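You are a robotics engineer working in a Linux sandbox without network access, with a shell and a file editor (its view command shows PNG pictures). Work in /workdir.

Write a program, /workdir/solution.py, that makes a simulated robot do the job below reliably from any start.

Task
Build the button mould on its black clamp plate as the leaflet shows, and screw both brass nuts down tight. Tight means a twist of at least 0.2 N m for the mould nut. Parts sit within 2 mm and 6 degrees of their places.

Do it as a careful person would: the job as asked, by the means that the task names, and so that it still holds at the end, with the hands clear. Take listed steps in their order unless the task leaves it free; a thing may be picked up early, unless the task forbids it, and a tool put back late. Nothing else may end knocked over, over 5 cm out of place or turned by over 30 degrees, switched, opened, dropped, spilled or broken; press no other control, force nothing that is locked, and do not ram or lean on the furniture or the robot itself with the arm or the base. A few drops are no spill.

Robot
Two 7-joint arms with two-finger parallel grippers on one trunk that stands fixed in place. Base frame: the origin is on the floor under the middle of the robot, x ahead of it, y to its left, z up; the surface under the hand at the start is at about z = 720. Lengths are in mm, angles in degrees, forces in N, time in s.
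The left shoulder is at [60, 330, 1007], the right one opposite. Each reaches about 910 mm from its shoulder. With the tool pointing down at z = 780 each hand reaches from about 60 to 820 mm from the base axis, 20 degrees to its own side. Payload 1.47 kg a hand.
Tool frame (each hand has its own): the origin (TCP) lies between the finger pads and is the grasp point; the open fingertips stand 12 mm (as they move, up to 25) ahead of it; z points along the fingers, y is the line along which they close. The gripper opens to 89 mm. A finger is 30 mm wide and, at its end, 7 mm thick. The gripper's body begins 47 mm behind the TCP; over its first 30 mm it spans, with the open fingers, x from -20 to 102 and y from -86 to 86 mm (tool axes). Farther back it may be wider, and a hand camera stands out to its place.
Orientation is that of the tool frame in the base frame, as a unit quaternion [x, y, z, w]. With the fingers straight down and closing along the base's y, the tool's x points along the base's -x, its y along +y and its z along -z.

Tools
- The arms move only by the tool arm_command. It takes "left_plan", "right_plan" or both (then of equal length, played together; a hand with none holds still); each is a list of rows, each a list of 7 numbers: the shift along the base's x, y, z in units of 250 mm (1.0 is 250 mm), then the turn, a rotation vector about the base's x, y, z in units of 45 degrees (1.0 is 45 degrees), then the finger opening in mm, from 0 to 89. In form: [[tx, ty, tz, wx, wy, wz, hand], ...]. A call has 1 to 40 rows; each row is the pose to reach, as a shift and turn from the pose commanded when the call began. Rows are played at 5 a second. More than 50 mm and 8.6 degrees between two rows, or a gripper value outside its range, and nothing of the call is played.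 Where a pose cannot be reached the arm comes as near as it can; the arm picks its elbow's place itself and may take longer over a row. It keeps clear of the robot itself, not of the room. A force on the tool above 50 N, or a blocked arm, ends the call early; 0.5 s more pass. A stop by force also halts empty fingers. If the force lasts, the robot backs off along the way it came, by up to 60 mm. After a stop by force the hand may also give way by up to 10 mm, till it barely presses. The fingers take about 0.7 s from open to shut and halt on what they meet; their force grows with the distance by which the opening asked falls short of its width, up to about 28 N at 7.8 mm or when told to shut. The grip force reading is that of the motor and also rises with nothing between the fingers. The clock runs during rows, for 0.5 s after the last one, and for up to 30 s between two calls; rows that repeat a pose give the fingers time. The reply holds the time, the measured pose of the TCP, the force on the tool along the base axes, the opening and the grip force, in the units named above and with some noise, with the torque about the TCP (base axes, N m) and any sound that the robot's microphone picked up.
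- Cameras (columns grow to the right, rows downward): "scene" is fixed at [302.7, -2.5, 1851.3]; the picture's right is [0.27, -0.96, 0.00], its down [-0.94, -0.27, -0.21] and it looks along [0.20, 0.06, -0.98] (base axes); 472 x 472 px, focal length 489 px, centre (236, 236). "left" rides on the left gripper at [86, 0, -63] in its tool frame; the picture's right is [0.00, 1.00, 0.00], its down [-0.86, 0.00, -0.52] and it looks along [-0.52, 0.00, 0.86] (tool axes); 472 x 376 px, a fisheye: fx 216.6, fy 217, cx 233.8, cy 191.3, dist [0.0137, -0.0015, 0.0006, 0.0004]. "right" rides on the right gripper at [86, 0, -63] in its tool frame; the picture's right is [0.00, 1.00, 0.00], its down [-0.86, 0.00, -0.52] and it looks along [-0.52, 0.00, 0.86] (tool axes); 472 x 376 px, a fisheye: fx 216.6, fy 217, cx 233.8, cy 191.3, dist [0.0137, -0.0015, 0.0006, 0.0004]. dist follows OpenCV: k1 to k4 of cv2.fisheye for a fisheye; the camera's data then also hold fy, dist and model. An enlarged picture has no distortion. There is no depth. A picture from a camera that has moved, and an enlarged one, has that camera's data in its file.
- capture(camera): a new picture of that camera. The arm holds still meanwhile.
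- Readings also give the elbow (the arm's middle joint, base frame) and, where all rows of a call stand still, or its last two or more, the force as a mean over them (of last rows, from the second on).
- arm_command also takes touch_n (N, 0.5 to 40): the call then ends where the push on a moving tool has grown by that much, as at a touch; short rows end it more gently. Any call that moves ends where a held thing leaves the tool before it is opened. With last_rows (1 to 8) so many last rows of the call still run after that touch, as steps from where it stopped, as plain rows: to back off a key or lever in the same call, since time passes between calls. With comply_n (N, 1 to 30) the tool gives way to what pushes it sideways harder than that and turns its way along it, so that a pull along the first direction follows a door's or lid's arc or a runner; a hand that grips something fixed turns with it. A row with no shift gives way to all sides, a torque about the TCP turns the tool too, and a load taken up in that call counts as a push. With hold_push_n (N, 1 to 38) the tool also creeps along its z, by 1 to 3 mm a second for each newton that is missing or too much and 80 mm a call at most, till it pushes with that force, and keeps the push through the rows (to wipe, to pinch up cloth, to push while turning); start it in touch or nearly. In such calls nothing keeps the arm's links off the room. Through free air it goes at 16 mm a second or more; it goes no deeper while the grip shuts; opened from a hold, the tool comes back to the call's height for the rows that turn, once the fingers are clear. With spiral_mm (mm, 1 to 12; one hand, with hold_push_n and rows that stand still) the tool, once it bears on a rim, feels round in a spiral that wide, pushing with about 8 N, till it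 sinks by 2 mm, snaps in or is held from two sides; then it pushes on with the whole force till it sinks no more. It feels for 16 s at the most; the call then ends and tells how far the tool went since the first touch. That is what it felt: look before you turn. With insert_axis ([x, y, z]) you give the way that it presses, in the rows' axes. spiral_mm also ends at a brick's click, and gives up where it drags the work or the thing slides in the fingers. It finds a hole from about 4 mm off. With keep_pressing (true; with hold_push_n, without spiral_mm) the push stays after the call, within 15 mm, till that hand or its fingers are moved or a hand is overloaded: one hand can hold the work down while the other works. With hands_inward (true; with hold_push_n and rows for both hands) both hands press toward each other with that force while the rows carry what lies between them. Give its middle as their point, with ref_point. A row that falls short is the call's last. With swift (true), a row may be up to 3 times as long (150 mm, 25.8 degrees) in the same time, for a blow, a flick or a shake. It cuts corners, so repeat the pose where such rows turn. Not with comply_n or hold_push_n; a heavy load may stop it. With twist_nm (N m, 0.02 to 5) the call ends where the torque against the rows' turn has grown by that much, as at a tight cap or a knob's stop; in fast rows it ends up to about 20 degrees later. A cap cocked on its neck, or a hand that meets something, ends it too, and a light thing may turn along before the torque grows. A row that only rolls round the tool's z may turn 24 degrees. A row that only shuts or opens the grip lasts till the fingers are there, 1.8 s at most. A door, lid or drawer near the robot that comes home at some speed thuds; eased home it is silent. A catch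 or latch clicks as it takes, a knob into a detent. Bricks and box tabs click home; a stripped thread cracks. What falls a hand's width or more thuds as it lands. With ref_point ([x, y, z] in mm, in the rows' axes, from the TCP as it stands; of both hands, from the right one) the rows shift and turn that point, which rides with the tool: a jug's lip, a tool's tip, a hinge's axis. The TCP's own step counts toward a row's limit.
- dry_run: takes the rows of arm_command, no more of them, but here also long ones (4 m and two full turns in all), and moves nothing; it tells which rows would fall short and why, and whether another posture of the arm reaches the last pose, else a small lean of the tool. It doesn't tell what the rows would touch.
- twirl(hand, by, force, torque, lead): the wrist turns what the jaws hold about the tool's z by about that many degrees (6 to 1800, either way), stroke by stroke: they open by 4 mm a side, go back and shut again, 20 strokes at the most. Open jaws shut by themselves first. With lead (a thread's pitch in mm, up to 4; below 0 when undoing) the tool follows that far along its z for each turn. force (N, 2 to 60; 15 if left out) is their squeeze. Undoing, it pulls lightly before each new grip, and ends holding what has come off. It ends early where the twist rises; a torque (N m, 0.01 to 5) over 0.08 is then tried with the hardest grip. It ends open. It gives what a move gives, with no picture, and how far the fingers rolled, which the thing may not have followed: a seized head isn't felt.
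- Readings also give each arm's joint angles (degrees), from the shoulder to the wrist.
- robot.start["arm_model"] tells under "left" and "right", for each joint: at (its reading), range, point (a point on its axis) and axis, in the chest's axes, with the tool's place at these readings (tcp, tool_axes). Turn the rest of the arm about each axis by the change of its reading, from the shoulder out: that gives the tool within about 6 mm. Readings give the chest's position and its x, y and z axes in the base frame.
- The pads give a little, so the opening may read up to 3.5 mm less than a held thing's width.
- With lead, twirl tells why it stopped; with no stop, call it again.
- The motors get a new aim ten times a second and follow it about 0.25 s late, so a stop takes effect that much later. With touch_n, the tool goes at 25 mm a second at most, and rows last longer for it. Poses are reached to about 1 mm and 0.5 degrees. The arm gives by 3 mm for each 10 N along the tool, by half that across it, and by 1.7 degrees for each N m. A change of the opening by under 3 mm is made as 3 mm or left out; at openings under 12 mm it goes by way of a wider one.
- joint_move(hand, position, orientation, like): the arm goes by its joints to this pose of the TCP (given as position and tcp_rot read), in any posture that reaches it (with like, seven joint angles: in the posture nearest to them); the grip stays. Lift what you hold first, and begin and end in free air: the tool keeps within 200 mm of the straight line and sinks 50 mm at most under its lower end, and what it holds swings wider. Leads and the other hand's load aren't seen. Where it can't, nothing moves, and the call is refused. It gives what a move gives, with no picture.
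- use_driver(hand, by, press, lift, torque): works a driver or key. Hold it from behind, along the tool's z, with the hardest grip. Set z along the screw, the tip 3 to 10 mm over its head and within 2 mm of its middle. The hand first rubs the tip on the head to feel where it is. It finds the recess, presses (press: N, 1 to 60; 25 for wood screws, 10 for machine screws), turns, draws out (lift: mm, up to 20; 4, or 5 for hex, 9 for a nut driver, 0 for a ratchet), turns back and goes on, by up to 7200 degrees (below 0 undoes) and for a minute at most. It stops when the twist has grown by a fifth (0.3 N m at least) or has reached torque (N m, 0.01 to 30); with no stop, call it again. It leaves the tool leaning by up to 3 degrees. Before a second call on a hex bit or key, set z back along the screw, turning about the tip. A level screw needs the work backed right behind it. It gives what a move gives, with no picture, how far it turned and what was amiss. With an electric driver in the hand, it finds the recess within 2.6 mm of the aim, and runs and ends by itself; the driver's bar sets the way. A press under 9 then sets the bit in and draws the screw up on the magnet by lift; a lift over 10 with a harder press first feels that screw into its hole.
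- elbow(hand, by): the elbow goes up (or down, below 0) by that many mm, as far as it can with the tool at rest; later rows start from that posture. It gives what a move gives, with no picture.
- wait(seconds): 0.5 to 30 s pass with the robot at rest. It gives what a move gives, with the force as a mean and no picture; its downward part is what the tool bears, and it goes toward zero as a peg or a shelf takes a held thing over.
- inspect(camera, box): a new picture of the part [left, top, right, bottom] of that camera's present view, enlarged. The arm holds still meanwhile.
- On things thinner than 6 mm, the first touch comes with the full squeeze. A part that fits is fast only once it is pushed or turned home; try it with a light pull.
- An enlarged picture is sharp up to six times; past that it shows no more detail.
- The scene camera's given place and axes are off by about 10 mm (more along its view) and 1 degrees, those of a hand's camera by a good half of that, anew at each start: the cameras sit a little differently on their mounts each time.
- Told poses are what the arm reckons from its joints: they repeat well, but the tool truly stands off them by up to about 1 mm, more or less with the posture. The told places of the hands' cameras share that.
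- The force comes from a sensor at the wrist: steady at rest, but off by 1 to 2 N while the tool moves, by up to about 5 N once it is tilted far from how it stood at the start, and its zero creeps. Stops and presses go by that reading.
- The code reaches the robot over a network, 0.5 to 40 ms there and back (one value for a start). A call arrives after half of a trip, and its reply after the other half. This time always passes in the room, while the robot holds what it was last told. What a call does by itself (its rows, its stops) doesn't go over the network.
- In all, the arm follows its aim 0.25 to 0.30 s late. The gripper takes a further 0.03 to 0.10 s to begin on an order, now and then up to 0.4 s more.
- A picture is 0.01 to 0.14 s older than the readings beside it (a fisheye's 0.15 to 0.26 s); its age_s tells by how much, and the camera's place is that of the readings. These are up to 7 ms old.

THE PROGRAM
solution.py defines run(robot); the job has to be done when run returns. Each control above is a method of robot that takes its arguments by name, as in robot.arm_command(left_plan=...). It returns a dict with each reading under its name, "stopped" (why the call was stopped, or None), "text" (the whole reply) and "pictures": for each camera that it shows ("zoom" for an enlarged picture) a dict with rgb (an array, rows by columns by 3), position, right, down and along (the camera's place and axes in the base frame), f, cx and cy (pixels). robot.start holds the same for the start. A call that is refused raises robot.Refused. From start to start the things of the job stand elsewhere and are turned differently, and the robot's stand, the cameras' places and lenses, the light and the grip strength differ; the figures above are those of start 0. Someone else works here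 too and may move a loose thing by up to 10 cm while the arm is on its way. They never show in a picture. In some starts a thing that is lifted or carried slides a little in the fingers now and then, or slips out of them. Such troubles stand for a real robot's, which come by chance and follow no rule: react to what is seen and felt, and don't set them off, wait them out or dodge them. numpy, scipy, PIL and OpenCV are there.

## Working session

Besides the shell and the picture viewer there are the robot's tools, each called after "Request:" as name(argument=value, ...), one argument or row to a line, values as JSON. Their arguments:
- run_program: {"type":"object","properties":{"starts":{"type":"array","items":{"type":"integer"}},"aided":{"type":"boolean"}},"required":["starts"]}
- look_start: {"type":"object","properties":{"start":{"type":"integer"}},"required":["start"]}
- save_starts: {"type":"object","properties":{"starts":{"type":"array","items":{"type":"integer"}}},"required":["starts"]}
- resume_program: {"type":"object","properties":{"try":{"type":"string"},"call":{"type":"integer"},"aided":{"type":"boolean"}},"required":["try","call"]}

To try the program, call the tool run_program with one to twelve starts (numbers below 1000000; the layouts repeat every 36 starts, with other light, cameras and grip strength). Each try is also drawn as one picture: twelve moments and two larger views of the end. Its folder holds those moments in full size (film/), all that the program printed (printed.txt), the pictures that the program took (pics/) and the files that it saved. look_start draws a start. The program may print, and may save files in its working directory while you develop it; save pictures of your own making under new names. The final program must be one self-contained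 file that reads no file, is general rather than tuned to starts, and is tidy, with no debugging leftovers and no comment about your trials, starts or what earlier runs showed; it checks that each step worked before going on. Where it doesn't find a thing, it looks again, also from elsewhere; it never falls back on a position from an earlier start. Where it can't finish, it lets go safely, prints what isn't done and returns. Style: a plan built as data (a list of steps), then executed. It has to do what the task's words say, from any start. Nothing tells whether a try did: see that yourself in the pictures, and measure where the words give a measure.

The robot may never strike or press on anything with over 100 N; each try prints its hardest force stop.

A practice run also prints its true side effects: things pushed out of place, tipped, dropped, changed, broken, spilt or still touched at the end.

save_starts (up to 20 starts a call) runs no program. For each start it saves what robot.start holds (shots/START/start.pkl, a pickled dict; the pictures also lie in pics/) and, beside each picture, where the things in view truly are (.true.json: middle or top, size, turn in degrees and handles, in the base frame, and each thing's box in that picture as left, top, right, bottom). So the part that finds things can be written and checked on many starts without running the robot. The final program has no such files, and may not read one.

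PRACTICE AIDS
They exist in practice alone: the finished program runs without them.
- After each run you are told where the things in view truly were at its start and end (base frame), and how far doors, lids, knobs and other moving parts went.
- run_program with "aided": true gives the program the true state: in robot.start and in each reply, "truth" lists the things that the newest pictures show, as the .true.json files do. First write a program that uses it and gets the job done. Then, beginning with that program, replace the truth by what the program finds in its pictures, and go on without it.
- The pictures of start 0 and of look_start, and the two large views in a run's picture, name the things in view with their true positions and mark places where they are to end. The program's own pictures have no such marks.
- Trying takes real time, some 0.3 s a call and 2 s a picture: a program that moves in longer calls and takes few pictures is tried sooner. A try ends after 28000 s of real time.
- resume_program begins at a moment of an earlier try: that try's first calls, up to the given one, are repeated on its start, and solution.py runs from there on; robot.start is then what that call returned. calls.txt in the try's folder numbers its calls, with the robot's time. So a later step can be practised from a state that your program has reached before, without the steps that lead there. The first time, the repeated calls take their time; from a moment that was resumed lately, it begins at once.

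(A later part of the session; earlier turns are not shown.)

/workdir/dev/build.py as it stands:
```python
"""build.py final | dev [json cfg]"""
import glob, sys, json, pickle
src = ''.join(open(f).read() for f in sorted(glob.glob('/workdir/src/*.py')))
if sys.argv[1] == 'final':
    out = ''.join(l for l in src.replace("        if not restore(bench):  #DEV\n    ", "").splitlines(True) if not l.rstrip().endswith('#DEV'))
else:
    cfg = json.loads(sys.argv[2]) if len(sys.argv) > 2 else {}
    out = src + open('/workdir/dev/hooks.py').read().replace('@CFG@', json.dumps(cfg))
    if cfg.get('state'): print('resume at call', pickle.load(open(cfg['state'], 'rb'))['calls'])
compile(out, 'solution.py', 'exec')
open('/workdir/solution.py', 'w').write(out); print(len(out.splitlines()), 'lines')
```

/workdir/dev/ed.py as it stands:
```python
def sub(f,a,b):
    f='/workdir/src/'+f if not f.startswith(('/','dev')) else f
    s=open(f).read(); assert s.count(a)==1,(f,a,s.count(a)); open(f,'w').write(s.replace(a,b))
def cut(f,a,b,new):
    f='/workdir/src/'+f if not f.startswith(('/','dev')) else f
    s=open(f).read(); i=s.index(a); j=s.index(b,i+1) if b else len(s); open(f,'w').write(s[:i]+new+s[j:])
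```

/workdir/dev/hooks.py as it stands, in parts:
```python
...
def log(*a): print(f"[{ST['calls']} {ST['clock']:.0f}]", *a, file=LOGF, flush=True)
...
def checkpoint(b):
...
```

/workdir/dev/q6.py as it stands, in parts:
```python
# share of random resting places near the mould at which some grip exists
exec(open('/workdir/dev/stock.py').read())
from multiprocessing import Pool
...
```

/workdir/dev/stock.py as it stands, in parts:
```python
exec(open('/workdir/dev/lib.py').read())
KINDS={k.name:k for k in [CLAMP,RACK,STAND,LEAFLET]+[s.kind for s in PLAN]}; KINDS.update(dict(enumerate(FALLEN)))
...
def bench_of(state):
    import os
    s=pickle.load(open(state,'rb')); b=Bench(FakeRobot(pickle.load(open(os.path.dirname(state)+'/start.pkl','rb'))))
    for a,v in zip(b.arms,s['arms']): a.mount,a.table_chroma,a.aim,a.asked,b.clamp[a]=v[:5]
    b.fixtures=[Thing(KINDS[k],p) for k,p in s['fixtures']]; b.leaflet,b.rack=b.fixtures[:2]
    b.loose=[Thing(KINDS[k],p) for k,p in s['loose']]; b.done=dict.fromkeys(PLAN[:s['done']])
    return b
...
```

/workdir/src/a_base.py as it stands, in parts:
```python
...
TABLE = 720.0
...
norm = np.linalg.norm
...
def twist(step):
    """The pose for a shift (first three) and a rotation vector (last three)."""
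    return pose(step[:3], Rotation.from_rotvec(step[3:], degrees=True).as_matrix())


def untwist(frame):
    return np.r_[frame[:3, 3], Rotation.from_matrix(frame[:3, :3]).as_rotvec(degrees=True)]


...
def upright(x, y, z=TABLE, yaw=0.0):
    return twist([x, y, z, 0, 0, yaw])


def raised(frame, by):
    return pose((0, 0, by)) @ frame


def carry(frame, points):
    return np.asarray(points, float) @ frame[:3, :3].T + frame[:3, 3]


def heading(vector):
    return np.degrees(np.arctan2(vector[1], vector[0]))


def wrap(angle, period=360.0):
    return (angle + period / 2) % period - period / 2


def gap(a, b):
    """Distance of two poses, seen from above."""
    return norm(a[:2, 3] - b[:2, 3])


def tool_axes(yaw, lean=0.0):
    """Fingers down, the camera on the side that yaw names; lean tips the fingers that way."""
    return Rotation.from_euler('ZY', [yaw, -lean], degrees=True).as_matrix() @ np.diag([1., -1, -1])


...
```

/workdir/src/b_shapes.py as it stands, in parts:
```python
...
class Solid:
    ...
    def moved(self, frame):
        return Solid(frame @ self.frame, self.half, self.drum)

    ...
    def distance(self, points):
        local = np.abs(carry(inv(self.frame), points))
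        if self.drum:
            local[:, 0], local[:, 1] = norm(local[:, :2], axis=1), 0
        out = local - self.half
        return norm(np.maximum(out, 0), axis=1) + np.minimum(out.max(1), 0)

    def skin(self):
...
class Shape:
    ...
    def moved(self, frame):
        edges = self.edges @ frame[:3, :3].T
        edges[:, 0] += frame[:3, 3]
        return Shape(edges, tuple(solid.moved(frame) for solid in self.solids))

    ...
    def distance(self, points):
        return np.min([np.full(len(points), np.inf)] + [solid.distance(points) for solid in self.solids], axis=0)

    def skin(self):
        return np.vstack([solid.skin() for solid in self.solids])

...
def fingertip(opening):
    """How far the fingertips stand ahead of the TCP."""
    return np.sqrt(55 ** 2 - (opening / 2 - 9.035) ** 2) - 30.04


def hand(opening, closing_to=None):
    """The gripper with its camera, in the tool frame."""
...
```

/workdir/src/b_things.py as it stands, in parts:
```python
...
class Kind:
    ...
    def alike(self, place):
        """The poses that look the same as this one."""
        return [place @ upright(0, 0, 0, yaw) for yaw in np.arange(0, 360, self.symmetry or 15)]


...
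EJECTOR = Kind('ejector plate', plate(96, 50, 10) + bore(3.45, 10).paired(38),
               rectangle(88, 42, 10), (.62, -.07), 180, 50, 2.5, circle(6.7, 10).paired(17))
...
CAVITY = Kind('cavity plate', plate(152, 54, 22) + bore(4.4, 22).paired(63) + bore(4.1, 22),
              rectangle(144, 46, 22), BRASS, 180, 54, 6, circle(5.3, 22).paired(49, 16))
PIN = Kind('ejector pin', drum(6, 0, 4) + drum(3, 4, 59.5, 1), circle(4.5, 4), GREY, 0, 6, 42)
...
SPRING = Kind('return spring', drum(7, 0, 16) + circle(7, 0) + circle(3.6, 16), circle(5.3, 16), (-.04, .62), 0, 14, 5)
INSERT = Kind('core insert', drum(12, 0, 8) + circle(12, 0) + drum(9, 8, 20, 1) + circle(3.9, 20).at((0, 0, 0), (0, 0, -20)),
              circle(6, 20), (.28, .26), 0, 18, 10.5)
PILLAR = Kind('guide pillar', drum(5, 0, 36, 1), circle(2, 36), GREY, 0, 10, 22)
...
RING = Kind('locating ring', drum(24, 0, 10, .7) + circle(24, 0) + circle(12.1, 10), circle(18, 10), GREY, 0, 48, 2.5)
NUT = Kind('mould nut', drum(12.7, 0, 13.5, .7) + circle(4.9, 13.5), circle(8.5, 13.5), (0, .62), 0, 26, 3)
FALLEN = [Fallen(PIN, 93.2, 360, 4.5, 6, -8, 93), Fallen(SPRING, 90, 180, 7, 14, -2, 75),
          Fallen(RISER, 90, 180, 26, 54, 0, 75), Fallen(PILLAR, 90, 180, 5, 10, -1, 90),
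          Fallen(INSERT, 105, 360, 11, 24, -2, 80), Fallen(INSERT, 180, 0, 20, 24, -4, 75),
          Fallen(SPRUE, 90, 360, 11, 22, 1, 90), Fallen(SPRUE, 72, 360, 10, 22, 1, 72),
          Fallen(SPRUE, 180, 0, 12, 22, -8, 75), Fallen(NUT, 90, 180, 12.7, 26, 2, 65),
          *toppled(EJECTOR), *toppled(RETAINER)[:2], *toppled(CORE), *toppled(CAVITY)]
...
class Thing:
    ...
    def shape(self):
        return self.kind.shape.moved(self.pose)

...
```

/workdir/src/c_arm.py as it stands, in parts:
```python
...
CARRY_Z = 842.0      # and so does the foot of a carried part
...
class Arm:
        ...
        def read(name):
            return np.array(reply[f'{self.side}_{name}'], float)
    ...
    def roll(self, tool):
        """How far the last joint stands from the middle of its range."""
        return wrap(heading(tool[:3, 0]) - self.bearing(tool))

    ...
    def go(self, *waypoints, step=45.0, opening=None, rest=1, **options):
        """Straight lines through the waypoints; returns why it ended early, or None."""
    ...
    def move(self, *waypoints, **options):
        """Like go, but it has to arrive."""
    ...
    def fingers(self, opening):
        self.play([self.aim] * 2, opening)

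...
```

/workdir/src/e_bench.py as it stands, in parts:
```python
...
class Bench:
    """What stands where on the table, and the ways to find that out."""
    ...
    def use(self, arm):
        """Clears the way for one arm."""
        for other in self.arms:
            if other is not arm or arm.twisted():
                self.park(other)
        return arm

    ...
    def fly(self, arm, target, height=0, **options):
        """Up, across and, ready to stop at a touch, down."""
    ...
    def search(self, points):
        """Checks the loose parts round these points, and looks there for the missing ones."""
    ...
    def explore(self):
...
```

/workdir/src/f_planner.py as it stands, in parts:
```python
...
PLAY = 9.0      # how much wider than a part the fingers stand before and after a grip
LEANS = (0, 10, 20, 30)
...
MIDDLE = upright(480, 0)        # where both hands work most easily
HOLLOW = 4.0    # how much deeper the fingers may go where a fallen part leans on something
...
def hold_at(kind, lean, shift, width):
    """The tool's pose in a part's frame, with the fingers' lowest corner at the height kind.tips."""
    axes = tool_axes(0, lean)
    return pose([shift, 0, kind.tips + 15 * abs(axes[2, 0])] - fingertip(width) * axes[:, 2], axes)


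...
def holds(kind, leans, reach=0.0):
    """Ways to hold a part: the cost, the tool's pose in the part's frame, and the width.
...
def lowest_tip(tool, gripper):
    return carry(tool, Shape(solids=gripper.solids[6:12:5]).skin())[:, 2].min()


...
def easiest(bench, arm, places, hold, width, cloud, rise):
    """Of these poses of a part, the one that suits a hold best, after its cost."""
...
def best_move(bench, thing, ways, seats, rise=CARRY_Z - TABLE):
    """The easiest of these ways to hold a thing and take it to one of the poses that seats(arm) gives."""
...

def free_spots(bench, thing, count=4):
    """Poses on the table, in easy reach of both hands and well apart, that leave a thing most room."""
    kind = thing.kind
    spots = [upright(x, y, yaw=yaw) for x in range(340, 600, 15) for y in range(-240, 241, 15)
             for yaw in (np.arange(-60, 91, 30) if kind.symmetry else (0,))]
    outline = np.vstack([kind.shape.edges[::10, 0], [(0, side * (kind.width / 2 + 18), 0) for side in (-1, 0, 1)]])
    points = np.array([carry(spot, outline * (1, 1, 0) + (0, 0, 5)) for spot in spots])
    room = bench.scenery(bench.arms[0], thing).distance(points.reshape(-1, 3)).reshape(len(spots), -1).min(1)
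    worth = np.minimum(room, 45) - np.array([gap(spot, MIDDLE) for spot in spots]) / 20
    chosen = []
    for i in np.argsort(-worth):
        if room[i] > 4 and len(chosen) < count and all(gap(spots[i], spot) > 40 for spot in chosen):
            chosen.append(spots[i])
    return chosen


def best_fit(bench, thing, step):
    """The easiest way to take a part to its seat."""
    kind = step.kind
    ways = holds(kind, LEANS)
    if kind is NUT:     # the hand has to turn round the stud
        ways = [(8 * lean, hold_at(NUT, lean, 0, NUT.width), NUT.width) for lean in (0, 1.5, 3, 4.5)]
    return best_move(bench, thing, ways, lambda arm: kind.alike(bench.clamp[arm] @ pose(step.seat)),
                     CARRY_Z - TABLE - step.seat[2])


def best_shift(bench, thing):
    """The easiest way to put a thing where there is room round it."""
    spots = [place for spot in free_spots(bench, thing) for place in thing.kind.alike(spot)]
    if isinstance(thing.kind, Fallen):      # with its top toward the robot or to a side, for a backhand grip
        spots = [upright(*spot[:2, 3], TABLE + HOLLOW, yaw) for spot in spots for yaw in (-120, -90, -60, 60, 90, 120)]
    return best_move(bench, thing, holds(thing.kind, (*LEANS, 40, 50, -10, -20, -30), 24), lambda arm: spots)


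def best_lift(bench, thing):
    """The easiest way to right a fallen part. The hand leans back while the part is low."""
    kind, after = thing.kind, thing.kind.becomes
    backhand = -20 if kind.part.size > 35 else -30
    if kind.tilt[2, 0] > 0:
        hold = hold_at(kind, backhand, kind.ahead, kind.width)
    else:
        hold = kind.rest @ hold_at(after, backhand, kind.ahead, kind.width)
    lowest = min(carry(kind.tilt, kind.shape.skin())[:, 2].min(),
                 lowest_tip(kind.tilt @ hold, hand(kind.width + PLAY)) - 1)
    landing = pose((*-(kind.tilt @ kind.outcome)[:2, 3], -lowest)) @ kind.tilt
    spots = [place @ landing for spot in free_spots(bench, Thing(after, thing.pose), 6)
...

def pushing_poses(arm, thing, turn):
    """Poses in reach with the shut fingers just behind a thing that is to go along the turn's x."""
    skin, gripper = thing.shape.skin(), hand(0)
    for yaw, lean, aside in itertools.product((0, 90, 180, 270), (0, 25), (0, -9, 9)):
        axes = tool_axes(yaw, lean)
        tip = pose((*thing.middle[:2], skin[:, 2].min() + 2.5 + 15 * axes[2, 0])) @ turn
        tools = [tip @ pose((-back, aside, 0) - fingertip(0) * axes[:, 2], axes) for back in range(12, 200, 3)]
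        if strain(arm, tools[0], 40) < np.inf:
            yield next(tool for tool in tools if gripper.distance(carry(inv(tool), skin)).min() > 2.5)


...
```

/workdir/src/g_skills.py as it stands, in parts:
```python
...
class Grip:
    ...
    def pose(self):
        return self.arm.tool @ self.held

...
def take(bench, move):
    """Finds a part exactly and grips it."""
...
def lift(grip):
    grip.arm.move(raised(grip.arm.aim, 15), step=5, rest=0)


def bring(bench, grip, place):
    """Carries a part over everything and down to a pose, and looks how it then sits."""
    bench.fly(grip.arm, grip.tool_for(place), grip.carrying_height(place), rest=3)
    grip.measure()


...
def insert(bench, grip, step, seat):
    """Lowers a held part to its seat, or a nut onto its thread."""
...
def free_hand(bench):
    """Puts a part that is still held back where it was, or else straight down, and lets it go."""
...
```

```bash
cd /workdir; for d in runs/032_*; do echo == $d; grep -E "===|TRUTH|TROUBLE|LIFT|SHIFT|CHOICE|MISS|TOUCH|SLID|set down|marks|stopped|second|Error|stock|overhead|hover" $d/log.txt | sed "s/ plate//g; s/'//g" | cut -c1-150 | head -110; done
```

```text
== runs/032_start1
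[74 86] stock 18 of 18 gone [] new []
[74 86] === MAKE ejector D
[77 123]   overhead [0.04 0.2  0.22] 0.9
[80 130]   hover [ 0.27 -0.43 -0.06] 0.78
[89 149]     set down [-0.03 -0.23  1.28] [-1.1  1.7  0.9]
[92 154] TRUTH []
[92 154] second 0.273347385012012
[95 165]   overhead [0.62 0.69 0.25] 0.86
[98 169]   hover [ 1.  -0.1 -0.2] 0.72
[107 194]     set down [ 0.44 -0.13 -0.16] [-0.5  0.  -0.5]
[110 197] TRUTH []
[110 197] === MEND
[119 216]    marks 0.0
[119 216] stock 18 of 18 gone [] new [(fallen ejector, 386, -181, 720, 0)]
[119 216] CHOICE inf 0.0 2.1
[119 216] LIFT fallen ejector right [ 385.61 -180.53  720.      0.      0.     -0.  ] to [473.71  64.83 768.  ] roll -20 88
[121 229]   overhead [-0.12  0.13  0.17] 0.96
[121 229]    marks 0.0
[124 237]   hover [-0.13 -0.37  0.07] 0.8
[133 256]     set down [0.43 0.27 0.5 ] [-0.1 -0.3 -0.1]
[141 269] stock 18 of 18 gone [] new []
[141 269] CHOICE inf 0.3 0.3
[141 269] LIFT fallen ejector left [477.    60.69 720.     0.     0.   -75.32] to [316.   -63.43 725.  ] roll -72 -2
[143 278]   overhead [ 0.61 -0.45  0.53] 0.9
[146 282]   hover [ 0.78  0.36 -0.31] 1.0
[155 305]     set down [ 0.21 -0.11 -0.09] [0.7 0.2 1.4]
[163 315] stock 18 of 18 gone [] new []
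[163 315] === READY 5.620193934768785
[164 315] TRUTH []
[164 315] === MAKE cavity D
[167 326]   overhead [ 0.33 -0.54 -0.21] 0.97
[170 334]   hover [ 0.03 -0.2  -0.12] 0.96
[179 354]     set down [-0.21 -0.3  -0.33] [-0.1 -0.7 -1.2]
[182 360] TRUTH []
[182 360] second inf
[182 360] === FAILED Traceback (most recent call last):
AttributeError: NoneType object has no attribute kind
[188 369] stock 18 of 18 gone [] new []
[188 369] === MAKE core S
[190 376]   overhead [-0.81 -0.22 -0.12] 1.0
[193 385]   hover [-0.12 -0.31  0.02] 0.98
[202 408]     set down [ 0.28  0.08 -0.9 ] [-0.7  0.1 -1.2]
[205 414] TRUTH []
[205 414] second 0.024058558570483262
[208 425]   overhead [1.58 0.23 0.25] 1.0
[211 429]   hover [ 0.17 -0.3   0.18] 0.99
[220 455]     set down [ 0.28 -0.58  0.22] [ 0.5  0.3 -3.1]
[223 459] TRUTH []
[223 459] === MEND
[233 483] stock 18 of 18 gone [] new [(fallen core, 386, 104, 720, -120)]
[233 483] CHOICE inf 0.3 0.3
[233 483] LIFT fallen core left [ 386.14  103.62  720.     -0.     -0.   -120.32] to [456.08  21.99 796.  ] roll -73 88
[235 504]   overhead [ 0.37 -0.2  -0.  ] 1.0
[238 511]   hover [0.02 0.14 0.01] 0.96
[247 535]     set down [-0.44  0.29 -0.32] [-1.  -0.2 -2. ]
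[255 548] stock 18 of 18 gone [] new []
[255 548] CHOICE inf 0.0 0.3
[255 548] LIFT fallen core right [429.5   14.5  720.     0.     0.   105.27] to [347.    69.18 729.  ] roll 92 4
[258 564]   overhead [1.09 0.94 0.07] 0.74
[261 568]   hover [ 0.17 -0.04 -0.04] 0.98
[271 596]     set down [0.27 0.28 0.06] [ 0.4  0.5 -2.4]
[279 606] stock 18 of 18 gone [] new []
[279 606] CHOICE inf inf 0.3
[279 606] SHIFT fallen cavity right [ 505.9   117.63 -149.9 ] lean 0 to [ 445.   30. -120.]
[282 618]   overhead [ 0.79 -1.92  0.02] 0.84
[285 621]   hover [0.52 0.48 0.14] 0.87
[294 640]     set down [-0.02 -0.2  -3.76] [ 0.1  0.3 -2.5]
[302 650] stock 18 of 18 gone [] new []
[302 650] CHOICE inf inf 0.3
[302 650] SHIFT fallen cavity left [ 445.69   29.49 -120.01] lean 0 to [ 505.   30. -120.]
[304 657]   overhead [ 0.78 -0.17  0.07] 0.98
[307 661]   hover [-0.49 -0.1  -0.47] 0.99
[316 679]     set down [-0.03 -0.08 -3.69] [-0.1  0.  -2.9]
[323 685] stock 18 of 18 gone [] new []
[323 685] CHOICE inf inf 0.3
[323 685] SHIFT fallen cavity left [ 504.65   29.96 -119.68] lean 0 to [ 505.   30. -120.]
[325 691]   overhead [ 0.04 -0.65  0.2 ] 0.99
[328 694]   hover [-0.29  0.19 -0.02] 0.99
[337 712]     set down [ 0.27  0.27 -4.09] [-0.1  0.3 -2.1]
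[344 718] stock 18 of 18 gone [] new []
[344 718] CHOICE inf inf 0.3
[344 718] SHIFT fallen cavity left [ 505.56   29.8  -119.97] lean 0 to [ 505.   30. -120.]
[346 724]   overhead [-0.06 -0.24  0.11] 0.99
[349 727]   hover [-0.24  0.26  0.01] 1.0
[358 745]     set down [ 0.13  0.47 -4.31] [-0.4  0.1 -2.2]
[365 751] stock 18 of 18 gone [] new []
[365 751] CHOICE inf inf 0.3
[365 751] SHIFT fallen cavity left [ 505.3    31.33 -119.92] lean 0 to [ 505.   30. -120.]
[367 757]   overhead [0.64 0.19 0.02] 0.98
[370 761]   hover [-0.02  0.26  0.06] 1.0
[379 779]     set down [ 0.01  0.15 -3.99] [-0.2  0.  -2.8]
[386 784] stock 18 of 18 gone [] new []
[386 784] CHOICE inf inf 0.3
[386 784] SHIFT fallen cavity left [ 504.86   29.29 -119.35] lean 0 to [ 505.   30. -120.]
[388 790]   overhead [-0.04 -0.37 -0.01] 1.0
[391 794]   hover [-0.59 -0.15  0.09] 1.0
[400 812]     set down [ 0.22 -0.32 -4.03] [-0.1  0.  -1.7]
[407 818] stock 18 of 18 gone [] new []
[407 818] CHOICE inf inf 0.3
[407 818] SHIFT fallen cavity left [ 506.18   29.03 -119.88] lean 0 to [ 505.   30. -120.]
[409 823]   overhead [ 0.39 -0.67  0.19] 1.0
[412 827]   hover [-0.54 -0.31  0.04] 0.99
[421 845]     set down [ 0.33 -0.21 -3.54] [-0.3 -0.3 -2.3]
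[428 851] stock 18 of 18 gone [] new []
[428 851] CHOICE inf inf 0.3
[428 851] SHIFT fallen cavity left [ 504.79   29.93 -119.35] lean 0 to [ 505.   30. -120.]
[430 857]   overhead [0.68 0.24 0.13] 0.94
[433 861]   hover [-0.66  0.03  0.03] 0.98
[442 879]     set down [ 0.25  0.11 -4.08] [ 0.   0.1 -1.9]
[449 885] stock 18 of 18 gone [] new []
== runs/032_start4
[73 87] stock 18 of 18 gone [] new []
[73 87] === MAKE core D
[75 119]   overhead [0.22 0.4  0.05] 0.98
[78 128]   hover [-0.77 -0.26 -0.03] 0.96
[88 151]     set down [ 0.02 -0.2  -0.03] [ 1.  -0.1 -2.3]
[91 157] TRUTH []
[91 157] second 0.3004872398686952
[96 172]   overhead [-0.39  0.07 -0.13] 1.0
[99 176]   hover [ 0.03 -0.11 -0.01] 0.71
[108 202]     set down [-0.42 -0.08  0.59] [-0.2 -0.1 -3.5]
[111 205] TRUTH []
[111 205] === MEND
[120 230]    marks 0.0
[120 230] stock 18 of 18 gone [] new [(fallen core, 370, -45, 720, 90)]
[120 230] CHOICE inf 0.0 0.6
[120 230] LIFT fallen core left [370.16 -44.88 720.    -0.    -0.   -90.07] to [475.  51. 796.] roll -34 -88
[123 254]   overhead [ 0.26 -0.16  0.11] 1.0
[123 254]    marks 0.04
[126 261]   hover [-0.02 -0.29 -0.06] 0.98
[135 280]     set down [ 0.18 -0.09 -0.17] [ 0.8  0.3 -2.1]
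[142 289] stock 18 of 18 gone [] new []
[142 289] CHOICE inf 0.3 0.3
[142 289] LIFT fallen core right [475.62  60.83 720.     0.     0.    90.02] to [ 370. -121.  729.] roll 72 40
[145 303]   overhead [-0.39  0.01 -0.18] 1.0
[148 307]   hover [-0.2  -0.18  0.05] 1.0
[157 333]     set down [0.16 0.14 0.26] [ 0.3 -0.4 -3.3]
[164 340] stock 18 of 18 gone [] new []
[164 340] === READY 1.0892347311285495
[165 340] TRUTH []
[165 340] === MAKE ejector S
[170 353]   overhead [0.33 0.32 0.29] 0.94
[173 361]   hover [-0.86  0.08 -0.17] 1.0
[182 380]     set down [0.62 0.11 0.28] [-0.7  0.  -0.4]
[185 385] TRUTH []
[185 385] second inf
[185 385] === FAILED Traceback (most recent call last):
AttributeError: NoneType object has no attribute kind
[191 391] stock 18 of 18 gone [] new []
[191 391] === MAKE cavity S
[193 396]   overhead [-0.   -0.2  -0.07] 0.99
[196 403]   hover [-0.16 -0.32 -0.04] 0.97
[205 422]     set down [-0.06  0.48  0.23] [ 1.1 -0.1 -4.8]
[208 428] TRUTH []
[208 428] second 2.2784578438935754
[211 439]   overhead [-0.1   0.33  0.41] 0.75
[214 443]   hover [ 0.11  0.08 -0.16] 0.87
[223 468]     set down [0.55 0.32 0.46] [-1.3 -0.4 -2.4]
[226 472] TRUTH []
[226 472] === MEND
[238 502] stock 18 of 18 gone [] new [(fallen cavity, 341, 180, 720, 180)]
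[238 502] CHOICE inf 1.5 0.3
[238 502] LIFT fallen cavity right [340.62 180.25 720.     0.     0.   179.76] to [501.08 128.01 796.  ] roll 110 -88
[242 527]   overhead [-0.01  0.01 -0.12] 0.98
[245 532]   hover [-0.02 -0.14  0.05] 1.0
[255 557]     set down [-0.18 -0.14 -0.19] [ 1.3 -0.3 -3.8]
[265 575] stock 18 of 18 gone [] new []
[265 575] CHOICE inf 2.3 0.3
[265 575] LIFT fallen cavity right [474.67 135.28 720.     0.     0.    74.97] to [274.18 157.   731.  ] roll 43 -28
[268 589]   overhead [-1.28 -0.87 -0.15] 0.64
[271 593]   hover [0.83 0.36 0.09] 0.89
[280 620]     set down [0.64 0.11 0.22] [ 0.3 -0.4 -2.4]
[290 633] stock 18 of 18 gone [] new []
[290 633] CHOICE inf inf 0.3
[290 633] SHIFT fallen ejector right [ 475.76 -149.37 -164.76] lean 0 to [ 475.  120. -120.]
[293 642]   overhead [-0.26  0.13  0.  ] 0.88
[296 646]   hover [ 0.24 -0.05 -0.25] 0.84
[305 666]     set down [ 0.06  0.13 -3.83] [ 0.2 -0.4  0.4]
[313 677] stock 18 of 18 gone [] new []
[313 677] CHOICE inf inf 0.3
[313 677] SHIFT fallen ejector left [ 474.63  121.02 -118.64] lean 0 to [ 505.   90. -120.]
[315 682]   overhead [-0.05  1.02 -0.66] 0.74
[318 687]   hover [ 0.35 -0.6  -0.36] 0.96
[327 704]     set down [ 0.16  0.44 -4.18] [-0.3  0.8  0.1]
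[334 710] stock 18 of 18 gone [] new []
[334 710] CHOICE inf inf 0.3
[334 710] SHIFT fallen ejector left [ 505.73   91.28 -120.6 ] lean 0 to [ 505.   90. -120.]
[336 716]   overhead [ 0.45  0.4  -0.06] 0.78
[339 720]   hover [ 0.76 -0.02  0.36] 0.96
[348 738]     set down [ 0.5  -0.46 -4.25] [-0.4  0.5 -0.2]
[359 764] stock 18 of 18 gone [fallen ejector] new [(fallen ejector, 506, 89, 720, 59)]
[359 764] CHOICE inf inf 0.3
[359 764] SHIFT fallen ejector left [506.47  89.49  59.34] lean 0 to [505.  90.  60.]
[361 773]   overhead [-0.01  0.57  0.81] 0.73
[364 777]   hover [-0.56 -0.16  0.24] 0.95
[373 796]     set down [ 0.55 -0.51 -3.96] [ 0.1  0.6 -0.2]
[380 801] stock 18 of 18 gone [] new []
[380 801] CHOICE inf inf 0.3
[380 801] SHIFT fallen ejector left [505.82  91.24  59.44] lean 0 to [505.  90.  60.]
[382 807]   overhead [-0.67 -0.31 -0.  ] 0.69
[385 812]   hover [-0.39 -0.27  0.36] 0.93
[394 830]     set down [ 0.1  -0.02 -4.36] [-0.1  0.3 -0.3]
[401 835] stock 18 of 18 gone [] new []
[401 835] CHOICE inf inf 0.3
[401 835] SHIFT fallen ejector left [505.92  91.43  60.2 ] lean 0 to [505.  90.  60.]
[403 840]   overhead [-1.04 -0.13  0.06] 0.68
[406 845]   hover [-0.18 -0.36  0.24] 0.95
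[415 863]     set down [ 0.34  0.01 -4.02] [-0.4  0.2  0. ]
[422 868] stock 18 of 18 gone [] new []
[422 868] CHOICE inf inf 0.3
[422 868] SHIFT fallen ejector left [505.67  91.17  59.67] lean 0 to [505.  90.  60.]
[424 875]   overhead [-0.76 -0.34  0.18] 0.76
[427 879]   hover [-0.15 -0.18  0.1 ] 0.93
[436 897]     set down [ 0.14  0.05 -5.03] [ 0.1  0.5 -0.2]
[443 902] stock 18 of 18 gone [] new []
[443 902] CHOICE inf inf 0.3
[443 902] SHIFT fallen ejector left [506.2   90.97  59.75] lean 0 to [505.  90.  60.]
[445 908]   overhead [-0.86 -0.24  0.15] 0.75
[448 913]   hover [-0.39  0.01  0.11] 0.94
[457 931]     set down [ 0.75 -0.25 -3.97] [-0.2  0.6 -0.3]
[464 937] stock 18 of 18 gone [] new []
```

```bash
cd /workdir; cat > /tmp/e.py <<'E'
import sys; sys.path.insert(0,'/workdir/dev')
from ed import *
cut('f_planner.py','def free_spots','def best_fit','''def free_spots(bench, thing, kind, count):
    """Poses for a thing, as that kind, at some points in easy reach of both hands that leave it most room."""
    points = [(x, y) for x in range(340, 600, 15) for y in range(-240, 241, 15)]
    yaws = np.arange(0, 360, 30 if kind.symmetry else 360)
    outline = np.vstack([kind.shape.edges[::10, 0], [(0, side * (kind.width / 2 + 18), 0) for side in (-1, 0, 1)]])
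    outlines = np.array([carry(upright(0, 0, TABLE + 5, yaw), outline * (1, 1, 0)) for yaw in yaws])
    scenery = bench.scenery(bench.arms[0], thing)
    room = np.array([scenery.distance((outlines + (*point, 0)).reshape(-1, 3)).reshape(len(yaws), -1).min(1)
                     for point in points])
    worth = np.minimum(room, 45).max(1) - norm(points - MIDDLE[:2, 3], axis=1) / 20
    chosen = []
    for i in np.argsort(-worth):
        if len(chosen) < count and all(norm(np.subtract(points[i], points[j])) > 40 for j in chosen):
            chosen.append(i)
    spots = [upright(*points[i], yaw=yaw) for i in chosen for yaw in yaws[room[i] > np.clip(room[i].max() - 3, 4, 20)]]
    return spots if kind.symmetry else [place for spot in spots for place in kind.alike(spot)]


def lifting_hold(kind):
    """How a fallen part is held for righting it: the hand leans back while the part lies low."""
    backhand = -20 if kind.part.size > 35 else -30
    if kind.tilt[2, 0] > 0:
        return hold_at(kind, backhand, kind.ahead, kind.width)
    return kind.rest @ hold_at(kind.part, backhand, kind.ahead, kind.width)


def handy_spots(bench, thing, kind, count):
    """Free spots; for a fallen kind, only those from which it is easily righted."""
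    spots = free_spots(bench, thing, kind, count)
    if kind is kind.part:
        return spots
    hold, cloud = lifting_hold(kind), bench.scenery(bench.arms[0], thing).skin()
    return [spot for spot in spots if any(
        easiest(bench, arm, [spot], hold, kind.width, cloud, CARRY_Z - TABLE)[0] < 4 for arm in bench.arms)]


''')
cut('f_planner.py','def best_shift','def pushing_poses','''def best_shift(bench, thing):
    """The easiest way to put a thing where there is room round it."""
    kind = thing.kind
    spots = [raised(spot, HOLLOW * (kind is not kind.part)) for spot in handy_spots(bench, thing, kind, 5)]
    return best_move(bench, thing, holds(kind, (*LEANS, 40, 50, -10, -20, -30), 24), lambda arm: spots)


def best_lift(bench, thing):
    """The easiest way to right a fallen part."""
    kind, hold = thing.kind, lifting_hold(thing.kind)
    lowest = min(carry(kind.tilt, kind.shape.skin())[:, 2].min(),
                 lowest_tip(kind.tilt @ hold, hand(kind.width + PLAY)) - 1)
    landing = pose((*-(kind.tilt @ kind.outcome)[:2, 3], -lowest)) @ kind.tilt
    turn = upright(0, 0, 0, -heading((kind.tilt @ kind.outcome)[:, 0]) * bool(kind.becomes.symmetry))
    spots = [spot @ turn @ landing for spot in handy_spots(bench, thing, kind.becomes, 8)]
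    return best_move(bench, thing, [(0, hold, kind.width)], lambda arm: spots)


''')
E
python /tmp/e.py; cat > /tmp/a.py <<'E'
exec(open('/workdir/dev/stock.py').read())
for st in ('032_start1','032_start4'):
  b=bench_of(f'runs/{st}/state_00.pkl')
  for k in FALLEN:
    t0=[t for t in b.loose if t.kind is k.part][0]; i=b.loose.index(t0); t=b.loose[i]=Thing(k,free_spots(b,t0,k,1)[0])
    t1=time.time(); m=best_lift(b,t); t2=time.time(); s=best_shift(b,t)
    print(k.name[7:],k.level,len(handy_spots(b,t,k,5)),len(handy_spots(b,t,k.becomes,8)),round(m.cost,1),m.arm and (round(m.arm.roll(m.start@m.hold)),round(m.arm.roll(m.seat@m.hold)),untwist(m.seat@k.outcome)[[0,1,5]].round()),round(s.cost,1),round(t2-t1,1)); b.loose[i]=t0
E
python /tmp/a.py; grep -E "PUSH|pushed|SHIFT|TRUTH|stock|TROUBLE" runs/029_start2/log.txt | sed "s/ plate//g; s/'//g" | cut -c1-170 | grep -B8 -A25 -m1 PUSH
```

```text
ejector pin 4.5 44 192 0.0 (-31, 87, array([475.,  60., -45.])) 0.3 0.5
return spring 7 41 192 0.0 (-30, 88, array([475.,  -0., -45.])) 0.7 0.5
riser block 26 41 86 1.6 (30, 88, array([505., -45.,  30.])) 0.4 2.1
guide pillar 5 42 192 0.0 (-30, 88, array([505., -75., -60.])) 0.4 0.5
core insert 11 40 192 0.0 (30, 88, array([ 475.,   45., -118.])) 1.9 0.5
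core insert 20 89 192 0.0 (-18, -88, array([505., 135.,  96.])) 1.9 0.5
sprue bush 11 42 192 0.0 (-30, 88, array([475.,  45., -45.])) 0.9 0.6
sprue bush 10 42 192 0.0 (30, -88, array([505., 135., 120.])) 1.3 0.5
sprue bush 12 88 192 0.0 (18, -89, array([505.,  75., -96.])) 1.3 0.7
mould nut 12.7 40 192 0.0 (-30, 88, array([475., 105., -30.])) 0.8 0.5
ejector plate 96.0 27 96 0.6 (64, -1, array([ 355., -150.,  -60.])) 0.3 2.5
ejector plate 50.0 52 42 4.9 (-6, -90, array([505., -75.,  60.])) 0.3 2.9
ejector plate 10.0 59 42 0.0 (-21, 90, array([505., -75., -90.])) 2.1 2.3
retainer plate 96.0 26 94 0.6 (64, -1, array([ 355., -150.,  -60.])) 0.3 2.7
retainer plate 50.0 52 41 4.9 (-6, -90, array([505., -75.,  60.])) 0.3 2.3
core plate 152.0 28 42 0.8 (62, -1, array([ 355., -165.,  -60.])) 0.3 2.8
core plate 54.0 30 41 0.0 (16, -87, array([535., -75.,  60.])) 0.3 3.4
core plate 18.0 34 41 0.1 (58, 90, array([535., -75., -90.])) 0.6 3.4
cavity plate 152.0 33 90 0.6 (64, -1, array([445., 120., -30.])) 0.3 2.8
cavity plate 54.0 40 54 0.0 (44, -90, array([505., -75.,  60.])) 0.4 3.0
cavity plate 22.0 54 54 0.0 (32, -88, array([475.,  60.,  90.])) 0.5 3.0
ejector pin 4.5 46 192 4.7 (30, -87, array([475.,  60., 120.])) 0.3 0.6
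return spring 7 46 192 2.9 (-130, 88, array([ 385.,  -75., -134.])) 0.7 0.5
riser block 26 43 92 1.3 (-32, -88, array([475.,   0., -30.])) 0.4 1.9
guide pillar 5 45 192 2.8 (129, -88, array([ 400.,  -30., -165.])) 0.4 0.7
core insert 11 43 192 3.0 (31, 88, array([ 370.,   -0., -132.])) 1.9 0.7
core insert 20 90 192 0.0 (6, 88, array([475.,  15., -62.])) 1.9 0.7
sprue bush 11 49 192 3.0 (31, 89, array([ 400.,    0., -135.])) 0.9 0.8
sprue bush 10 49 192 3.0 (31, -88, array([475.,  15., 105.])) 1.3 0.7
sprue bush 12 94 192 0.0 (4, -88, array([475.,  15., -96.])) 1.3 0.6
mould nut 12.7 43 192 2.9 (130, 88, array([475., 105., -30.])) 0.8 0.9
ejector plate 96.0 23 96 0.6 (-65, 8, array([ 475., -180.,   30.])) 0.3 1.9
ejector plate 50.0 58 36 0.0 (33, -88, array([490.,  60.,  -0.])) 0.3 2.2
ejector plate 10.0 59 36 0.1 (37, -82, array([475.,  15.,  90.])) 2.1 2.8
retainer plate 96.0 23 94 0.6 (-65, 8, array([ 475., -180.,   30.])) 0.3 1.9
retainer plate 50.0 58 36 0.0 (33, -88, array([490.,  60.,  -0.])) 0.3 2.2
core plate 152.0 39 71 0.6 (-65, 12, array([ 475., -210.,   30.])) 0.3 2.6
core plate 54.0 36 55 0.0 (32, -89, array([475.,  60.,  -0.])) 0.3 2.9
core plate 18.0 50 55 0.0 (40, -88, array([475.,  60.,  90.])) 0.6 2.5
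cavity plate 152.0 40 71 0.5 (-67, 12, array([ 475., -210.,   30.])) 0.3 2.0
cavity plate 54.0 44 58 0.0 (36, -89, array([475.,  60.,  -0.])) 0.3 2.5
cavity plate 22.0 50 58 0.0 (40, -88, array([475.,  60.,  90.])) 0.5 3.0
[73 89] stock 18 of 18 gone [] new []
[86 144] TROUBLE the left hand did not get there (injected drop)
[96 151] TRUTH [(ejector, [610.0, 0.0, 745.0], 90.0, 5)]
[96 151] stock 18 of 18 gone [] new []
[107 173] TROUBLE the left hand did not get there (injected drop)
[119 184] TRUTH [(ejector, [538.0, 16.0, 732.0], 89.0, 163)]
[123 193] stock 18 of 18 gone [] new [(ejector, 538, 16, 720, 89)]
[123 193] SHIFT mould nut left [498.3   57.94 720.   -15.  ] to [445. -45. -45.] 1.8
[139 243] PUSH ejector right [538.34  16.25 720.    89.25] to [522.81 -41.71  89.25] -8.6
[143 291]     pushed [-0.04 -0.02  0.22] [ 0.   0.9 -0.3]
[150 294] TRUTH [(ejector, [534.0, -33.0, 725.0], 94.0, 180)]
[154 302] stock 18 of 18 gone [] new [(ejector, 534, -33, 720, 94)]
[154 302] SHIFT sprue bush left [ 530.41 -112.91  720.    -45.  ] to [475.  90. -30.] 1.4
[171 351] PUSH ejector right [534.04 -32.6  720.    93.77] to [518.51  25.36  93.77] -22.4
[175 398]     pushed [-0.64  0.07 -0.18] [-0.2 -0.2  0.3]
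[183 406] TRUTH []
[187 414] stock 18 of 18 gone [] new [(ejector, 534, 16, 720, 86)]
[187 414] SHIFT sprue bush right [475.24  90.25 720.    44.76] to [445.  45.  45.] 1.4
[204 468] PUSH ejector right [533.88  16.06 720.    86.09] to [518.35 -41.89  86.09] -21.7
[207 510]     pushed [0.12 0.36 0.72] [-0.1  1.5  1.8]
[214 514] TRUTH []
[218 522] stock 18 of 18 gone [] new [(ejector, 534, -31, 720, 94)]
[218 522] PUSH ejector right [534.08 -30.85 720.    94.02] to [518.55  27.11  94.02] -22.1
[221 565]     pushed [-0.08 -0.28  0.32] [-0.3 -0.8  1.8]
[229 573] TRUTH []
[233 580] stock 18 of 18 gone [] new [(ejector, 534, 17, 720, 87)]
[233 580] PUSH ejector right [533.6   17.32 720.    86.85] to [518.07 -40.64  86.85] -22.6
[237 627]     pushed [-0.    0.7   0.22] [0.1 1.4 1.6]
[244 631] TRUTH [(ejector, [534.0, -30.0, 725.0], 94.0, 180)]
[248 639] stock 18 of 18 gone [] new [(ejector, 534, -30, 720, 94)]
[248 639] PUSH ejector right [534.41 -29.94 720.    93.92] to [518.88  28.01  93.92] -21.1
[251 682]     pushed [ 1.29 -6.08 -0.38] [ 0.   0.6 -0.6]
[261 692] TRUTH []
[265 700] stock 18 of 18 gone [] new [(ejector, 534, 17, 720, 87)]
```

```bash
cd /workdir; cat > dev/x5.py <<'E'
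def exp(robot):
    b = Bench(robot); b.explore(); checkpoint(b)
    def mine(part): return min((t for t in b.loose if t.kind.part is part), key=lambda t: (not t.astray, gap(t.pose, MIDDLE)))
    def dragged(t, force, yaw_off):
        arm = b.use(b.arms[int(t.pose[1, 3] < 0)]); walls = b.scenery(arm, t).skin()
        way = max((upright(0, 0, 0, a)[:3, 0] * 35 for a in range(0, 360, 30)), key=lambda w: min(t.shape.moved(pose(w * f)).distance(walls).min() * f for f in (.5, 1)))
        skin = t.shape.skin(); top = skin[:, 2].max(); p = skin[skin[:, 2] > top - 1].mean(0)
        axes = tool_axes(wrap(heading(way) + yaw_off, 180)); tool = pose((*p[:2], top) - fingertip(0) * axes[:, 2], axes)
        b.fly(arm, raised(tool, 5), opening=0)
        arm.go(raised(arm.aim, -12), step=1.3, touch_n=3, rest=0); z = arm.tool[2, 3] - tool[2, 3]
        s = arm.go(pose(way) @ arm.aim, step=4, hold_push_n=force); f = arm.force; arm.aim = arm.tool
        arm.move(raised(arm.aim, 20)); was = t.pose; b.loose.remove(t); old = list(b.loose); b.search([was[:3, 3] + way])
        new = [x for x in b.loose if x not in old and x.kind.part is t.kind.part]
        log('=== DRAG', t.kind.name, force, 'touch', round(z, 1), s, f, 'way', way[:2], 'moved', [((x.pose - was)[:2, 3], round(wrap(heading(x.pose[:, 0]) - heading(was[:, 0]), 180)), x.kind.name[:6]) for x in new])
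    for part, force in ((EJECTOR, 4), (EJECTOR, 8), (CAVITY, 6), (CAVITY, 12), (RING, 5), (NUT, 5), (SPRING, 3), (INSERT, 4)):
        try: dragged(mine(part), force, 90)
        except Exception as e: log('=== FAILED', traceback.format_exc()[-300:])
    for part in (PIN, SPRING, PILLAR):
        try:
            t = mine(part); m = best_shift(b, t); g = take(b, m); lift(g); tip = m.seat @ twist([0, 0, 0, 0, -55, 0]); tip = raised(tip, 9 + 8 * (part is not PIN))
            bring(b, g, tip); b.grip = None; m.arm.fingers(60); m.arm.move(raised(m.arm.aim, 40)); b.search([tip[:3, 3]])
            for yaw_off in (0, 90): dragged(mine(part), 4, yaw_off)
        except Exception as e: log('=== FAILED', traceback.format_exc()[-300:]); free_hand(b)
    b.use(None)
E
python dev/build.py dev '{"exp":"/workdir/dev/x5.py"}'
```

```text
1914 lines
```

Request:
run_program(
  starts=[1],
)

```text
start 1: the program ran to its end; ended at 728 s after 364 calls; force stops 0; side effects: none; picture: runs/033_start1/film.png
truly, at the start (base frame, mm): ejector plate middle [381.0, 263.0, 725.0], turned -82.0 degrees; retainer plate middle [348.0, 448.0, 725.0], turned 170.0 degrees; core plate middle [620.0, 387.0, 729.0], turned -80.0 degrees; cavity plate middle [386.0, 59.0, 731.0], turned -82.0 degrees; riser block middle [745.0, 389.0, 738.0], turned -80.0 degrees; return spring middle [466.0, 308.0, 728.0], turned -140.0 degrees; core insert middle [677.0, 57.0, 730.0], turned 115.0 degrees; guide pillar middle [683.0, 136.0, 738.0], turned 146.0 degrees; riser block middle [505.0, 376.0, 738.0], turned -84.0 degrees; return spring middle [789.0, -9.0, 728.0], turned 25.0 degrees; core insert middle [438.0, -99.0, 730.0], turned 71.0 degrees; guide pillar middle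 [535.0, 283.0, 738.0], turned 75.0 degrees; sprue bush middle [565.0, -248.0, 737.0], turned -108.0 degrees; locating ring middle [700.0, -139.0, 725.0], turned -50.0 degrees; mould nut middle [623.0, -77.0, 727.0], turned 88.0 degrees; mould nut middle [459.0, -255.0, 727.0], turned -4.0 degrees
truly, at the end (base frame, mm): ejector plate middle [321.0, 280.0, 725.0], turned -82.0 degrees; retainer plate middle [348.0, 448.0, 725.0], turned 170.0 degrees; core plate middle [620.0, 387.0, 729.0], turned -80.0 degrees; cavity plate middle [405.0, 69.0, 731.0], turned -83.0 degrees; riser block middle [745.0, 389.0, 738.0], turned -80.0 degrees; return spring middle [495.0, 63.0, 728.0], turned -25.0 degrees; core insert middle [677.0, 57.0, 730.0], turned 115.0 degrees; guide pillar middle [510.0, -50.0, 725.0], turned 40.0 degrees; riser block middle [505.0, 376.0, 738.0], turned -84.0 degrees; ejector pin middle [484.0, 178.0, 724.0], turned -128.0 degrees; return spring middle [789.0, -9.0, 728.0], turned 25.0 degrees; core insert middle [440.0, -130.0, 730.0], turned 71.0 degrees; guide pillar middle [535.0, 283.0, 738.0], turned 75.0 degrees; sprue bush middle [565.0, -248.0, 737.0], turned -108.0 degrees; locating ring middle [700.0, -172.0, 725.0], turned -50.0 degrees; mould nut middle [608.0, -105.0, 727.0], turned 88.0 degrees
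```

```bash
cd /workdir; grep -A4 -E "===" runs/033_start1/log.txt | grep -E "===|Error|Trouble" | cut -c1-220; tail -1 runs/033_start1/log.txt
```

```text
[89 152] === DRAG ejector plate 4 touch 0.7 None [1.5 0.4 3. ] way [-35.   0.] moved [(array([-30.92,  -0.21]), 0, 'ejecto')]
[104 191] === DRAG ejector plate 8 touch 0.3 None [ 0.1 -0.4  8.2] way [-30.31  17.5 ] moved [(array([-29.3 ,  16.94]), 0, 'ejecto')]
[119 227] === DRAG cavity plate 6 touch 1.4 None [ 1.4 -2.8  5.4] way [-17.5   30.31] moved [(array([-9.09, 16.05]), 0, 'cavity')]
[134 269] === DRAG cavity plate 12 touch 1.1 None [-5.1  1.3 12.7] way [35.  0.] moved [(array([33.47, -1.52]), -1, 'cavity')]
[152 304] === DRAG locating ring 5 touch 1.3 None [0.4 2.  3.7] way [ -0. -35.] moved [(array([  0.05, -34.3 ]), 0, 'locati')]
[167 328] === DRAG mould nut 5 touch 0.7 None [1.1 1.7 5.1] way [-17.5  -30.31] moved [(array([-15.16, -26.55]), 0, 'mould ')]
[182 356] === DRAG return spring 3 touch 1.0 None [ 0.3 -0.1  0.5] way [-17.5  -30.31] moved [(array([ -8.82, -15.07]), 57, 'fallen')]
[197 382] === DRAG core insert 4 touch 1.0 None [0.5 1.8 4.5] way [ -0. -35.] moved [(array([  0.73, -31.76]), 0, 'core i')]
[242 502] === DRAG fallen ejector pin 4 touch -0.9 None [-0.3  0.4  3.1] way [17.5  30.31] moved [(array([14.19, 27.09]), -26, 'fallen')]
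[257 542] === DRAG fallen ejector pin 4 touch 1.1 None [ 1.5 -1.   3.5] way [-30.31  17.5 ] moved [(array([-10.01,   7.19]), 0, 'fallen')]
[297 612] === DRAG return spring 4 touch 1.2 None [0.4 0.6 3.1] way [35.  0.] moved [(array([10.57, -1.33]), 0, 'return')]
[311 634] === DRAG return spring 4 touch 1.1 None [0.  0.7 2. ] way [17.5  30.31] moved [(array([ 7.16, 12.32]), 0, 'return')]
[349 700] === DRAG fallen guide pillar 4 touch 1.0 None [-0.2  0.   4. ] way [35.  0.] moved [(array([25.76, -5.24]), 0, 'fallen')]
[363 723] === DRAG fallen guide pillar 4 touch 0.9 None [ 0.7 -0.7  4. ] way [ 0. 35.] moved [(array([-4.08, 28.74]), 0, 'fallen')]
[364 728] end real 689 cpu 230
```

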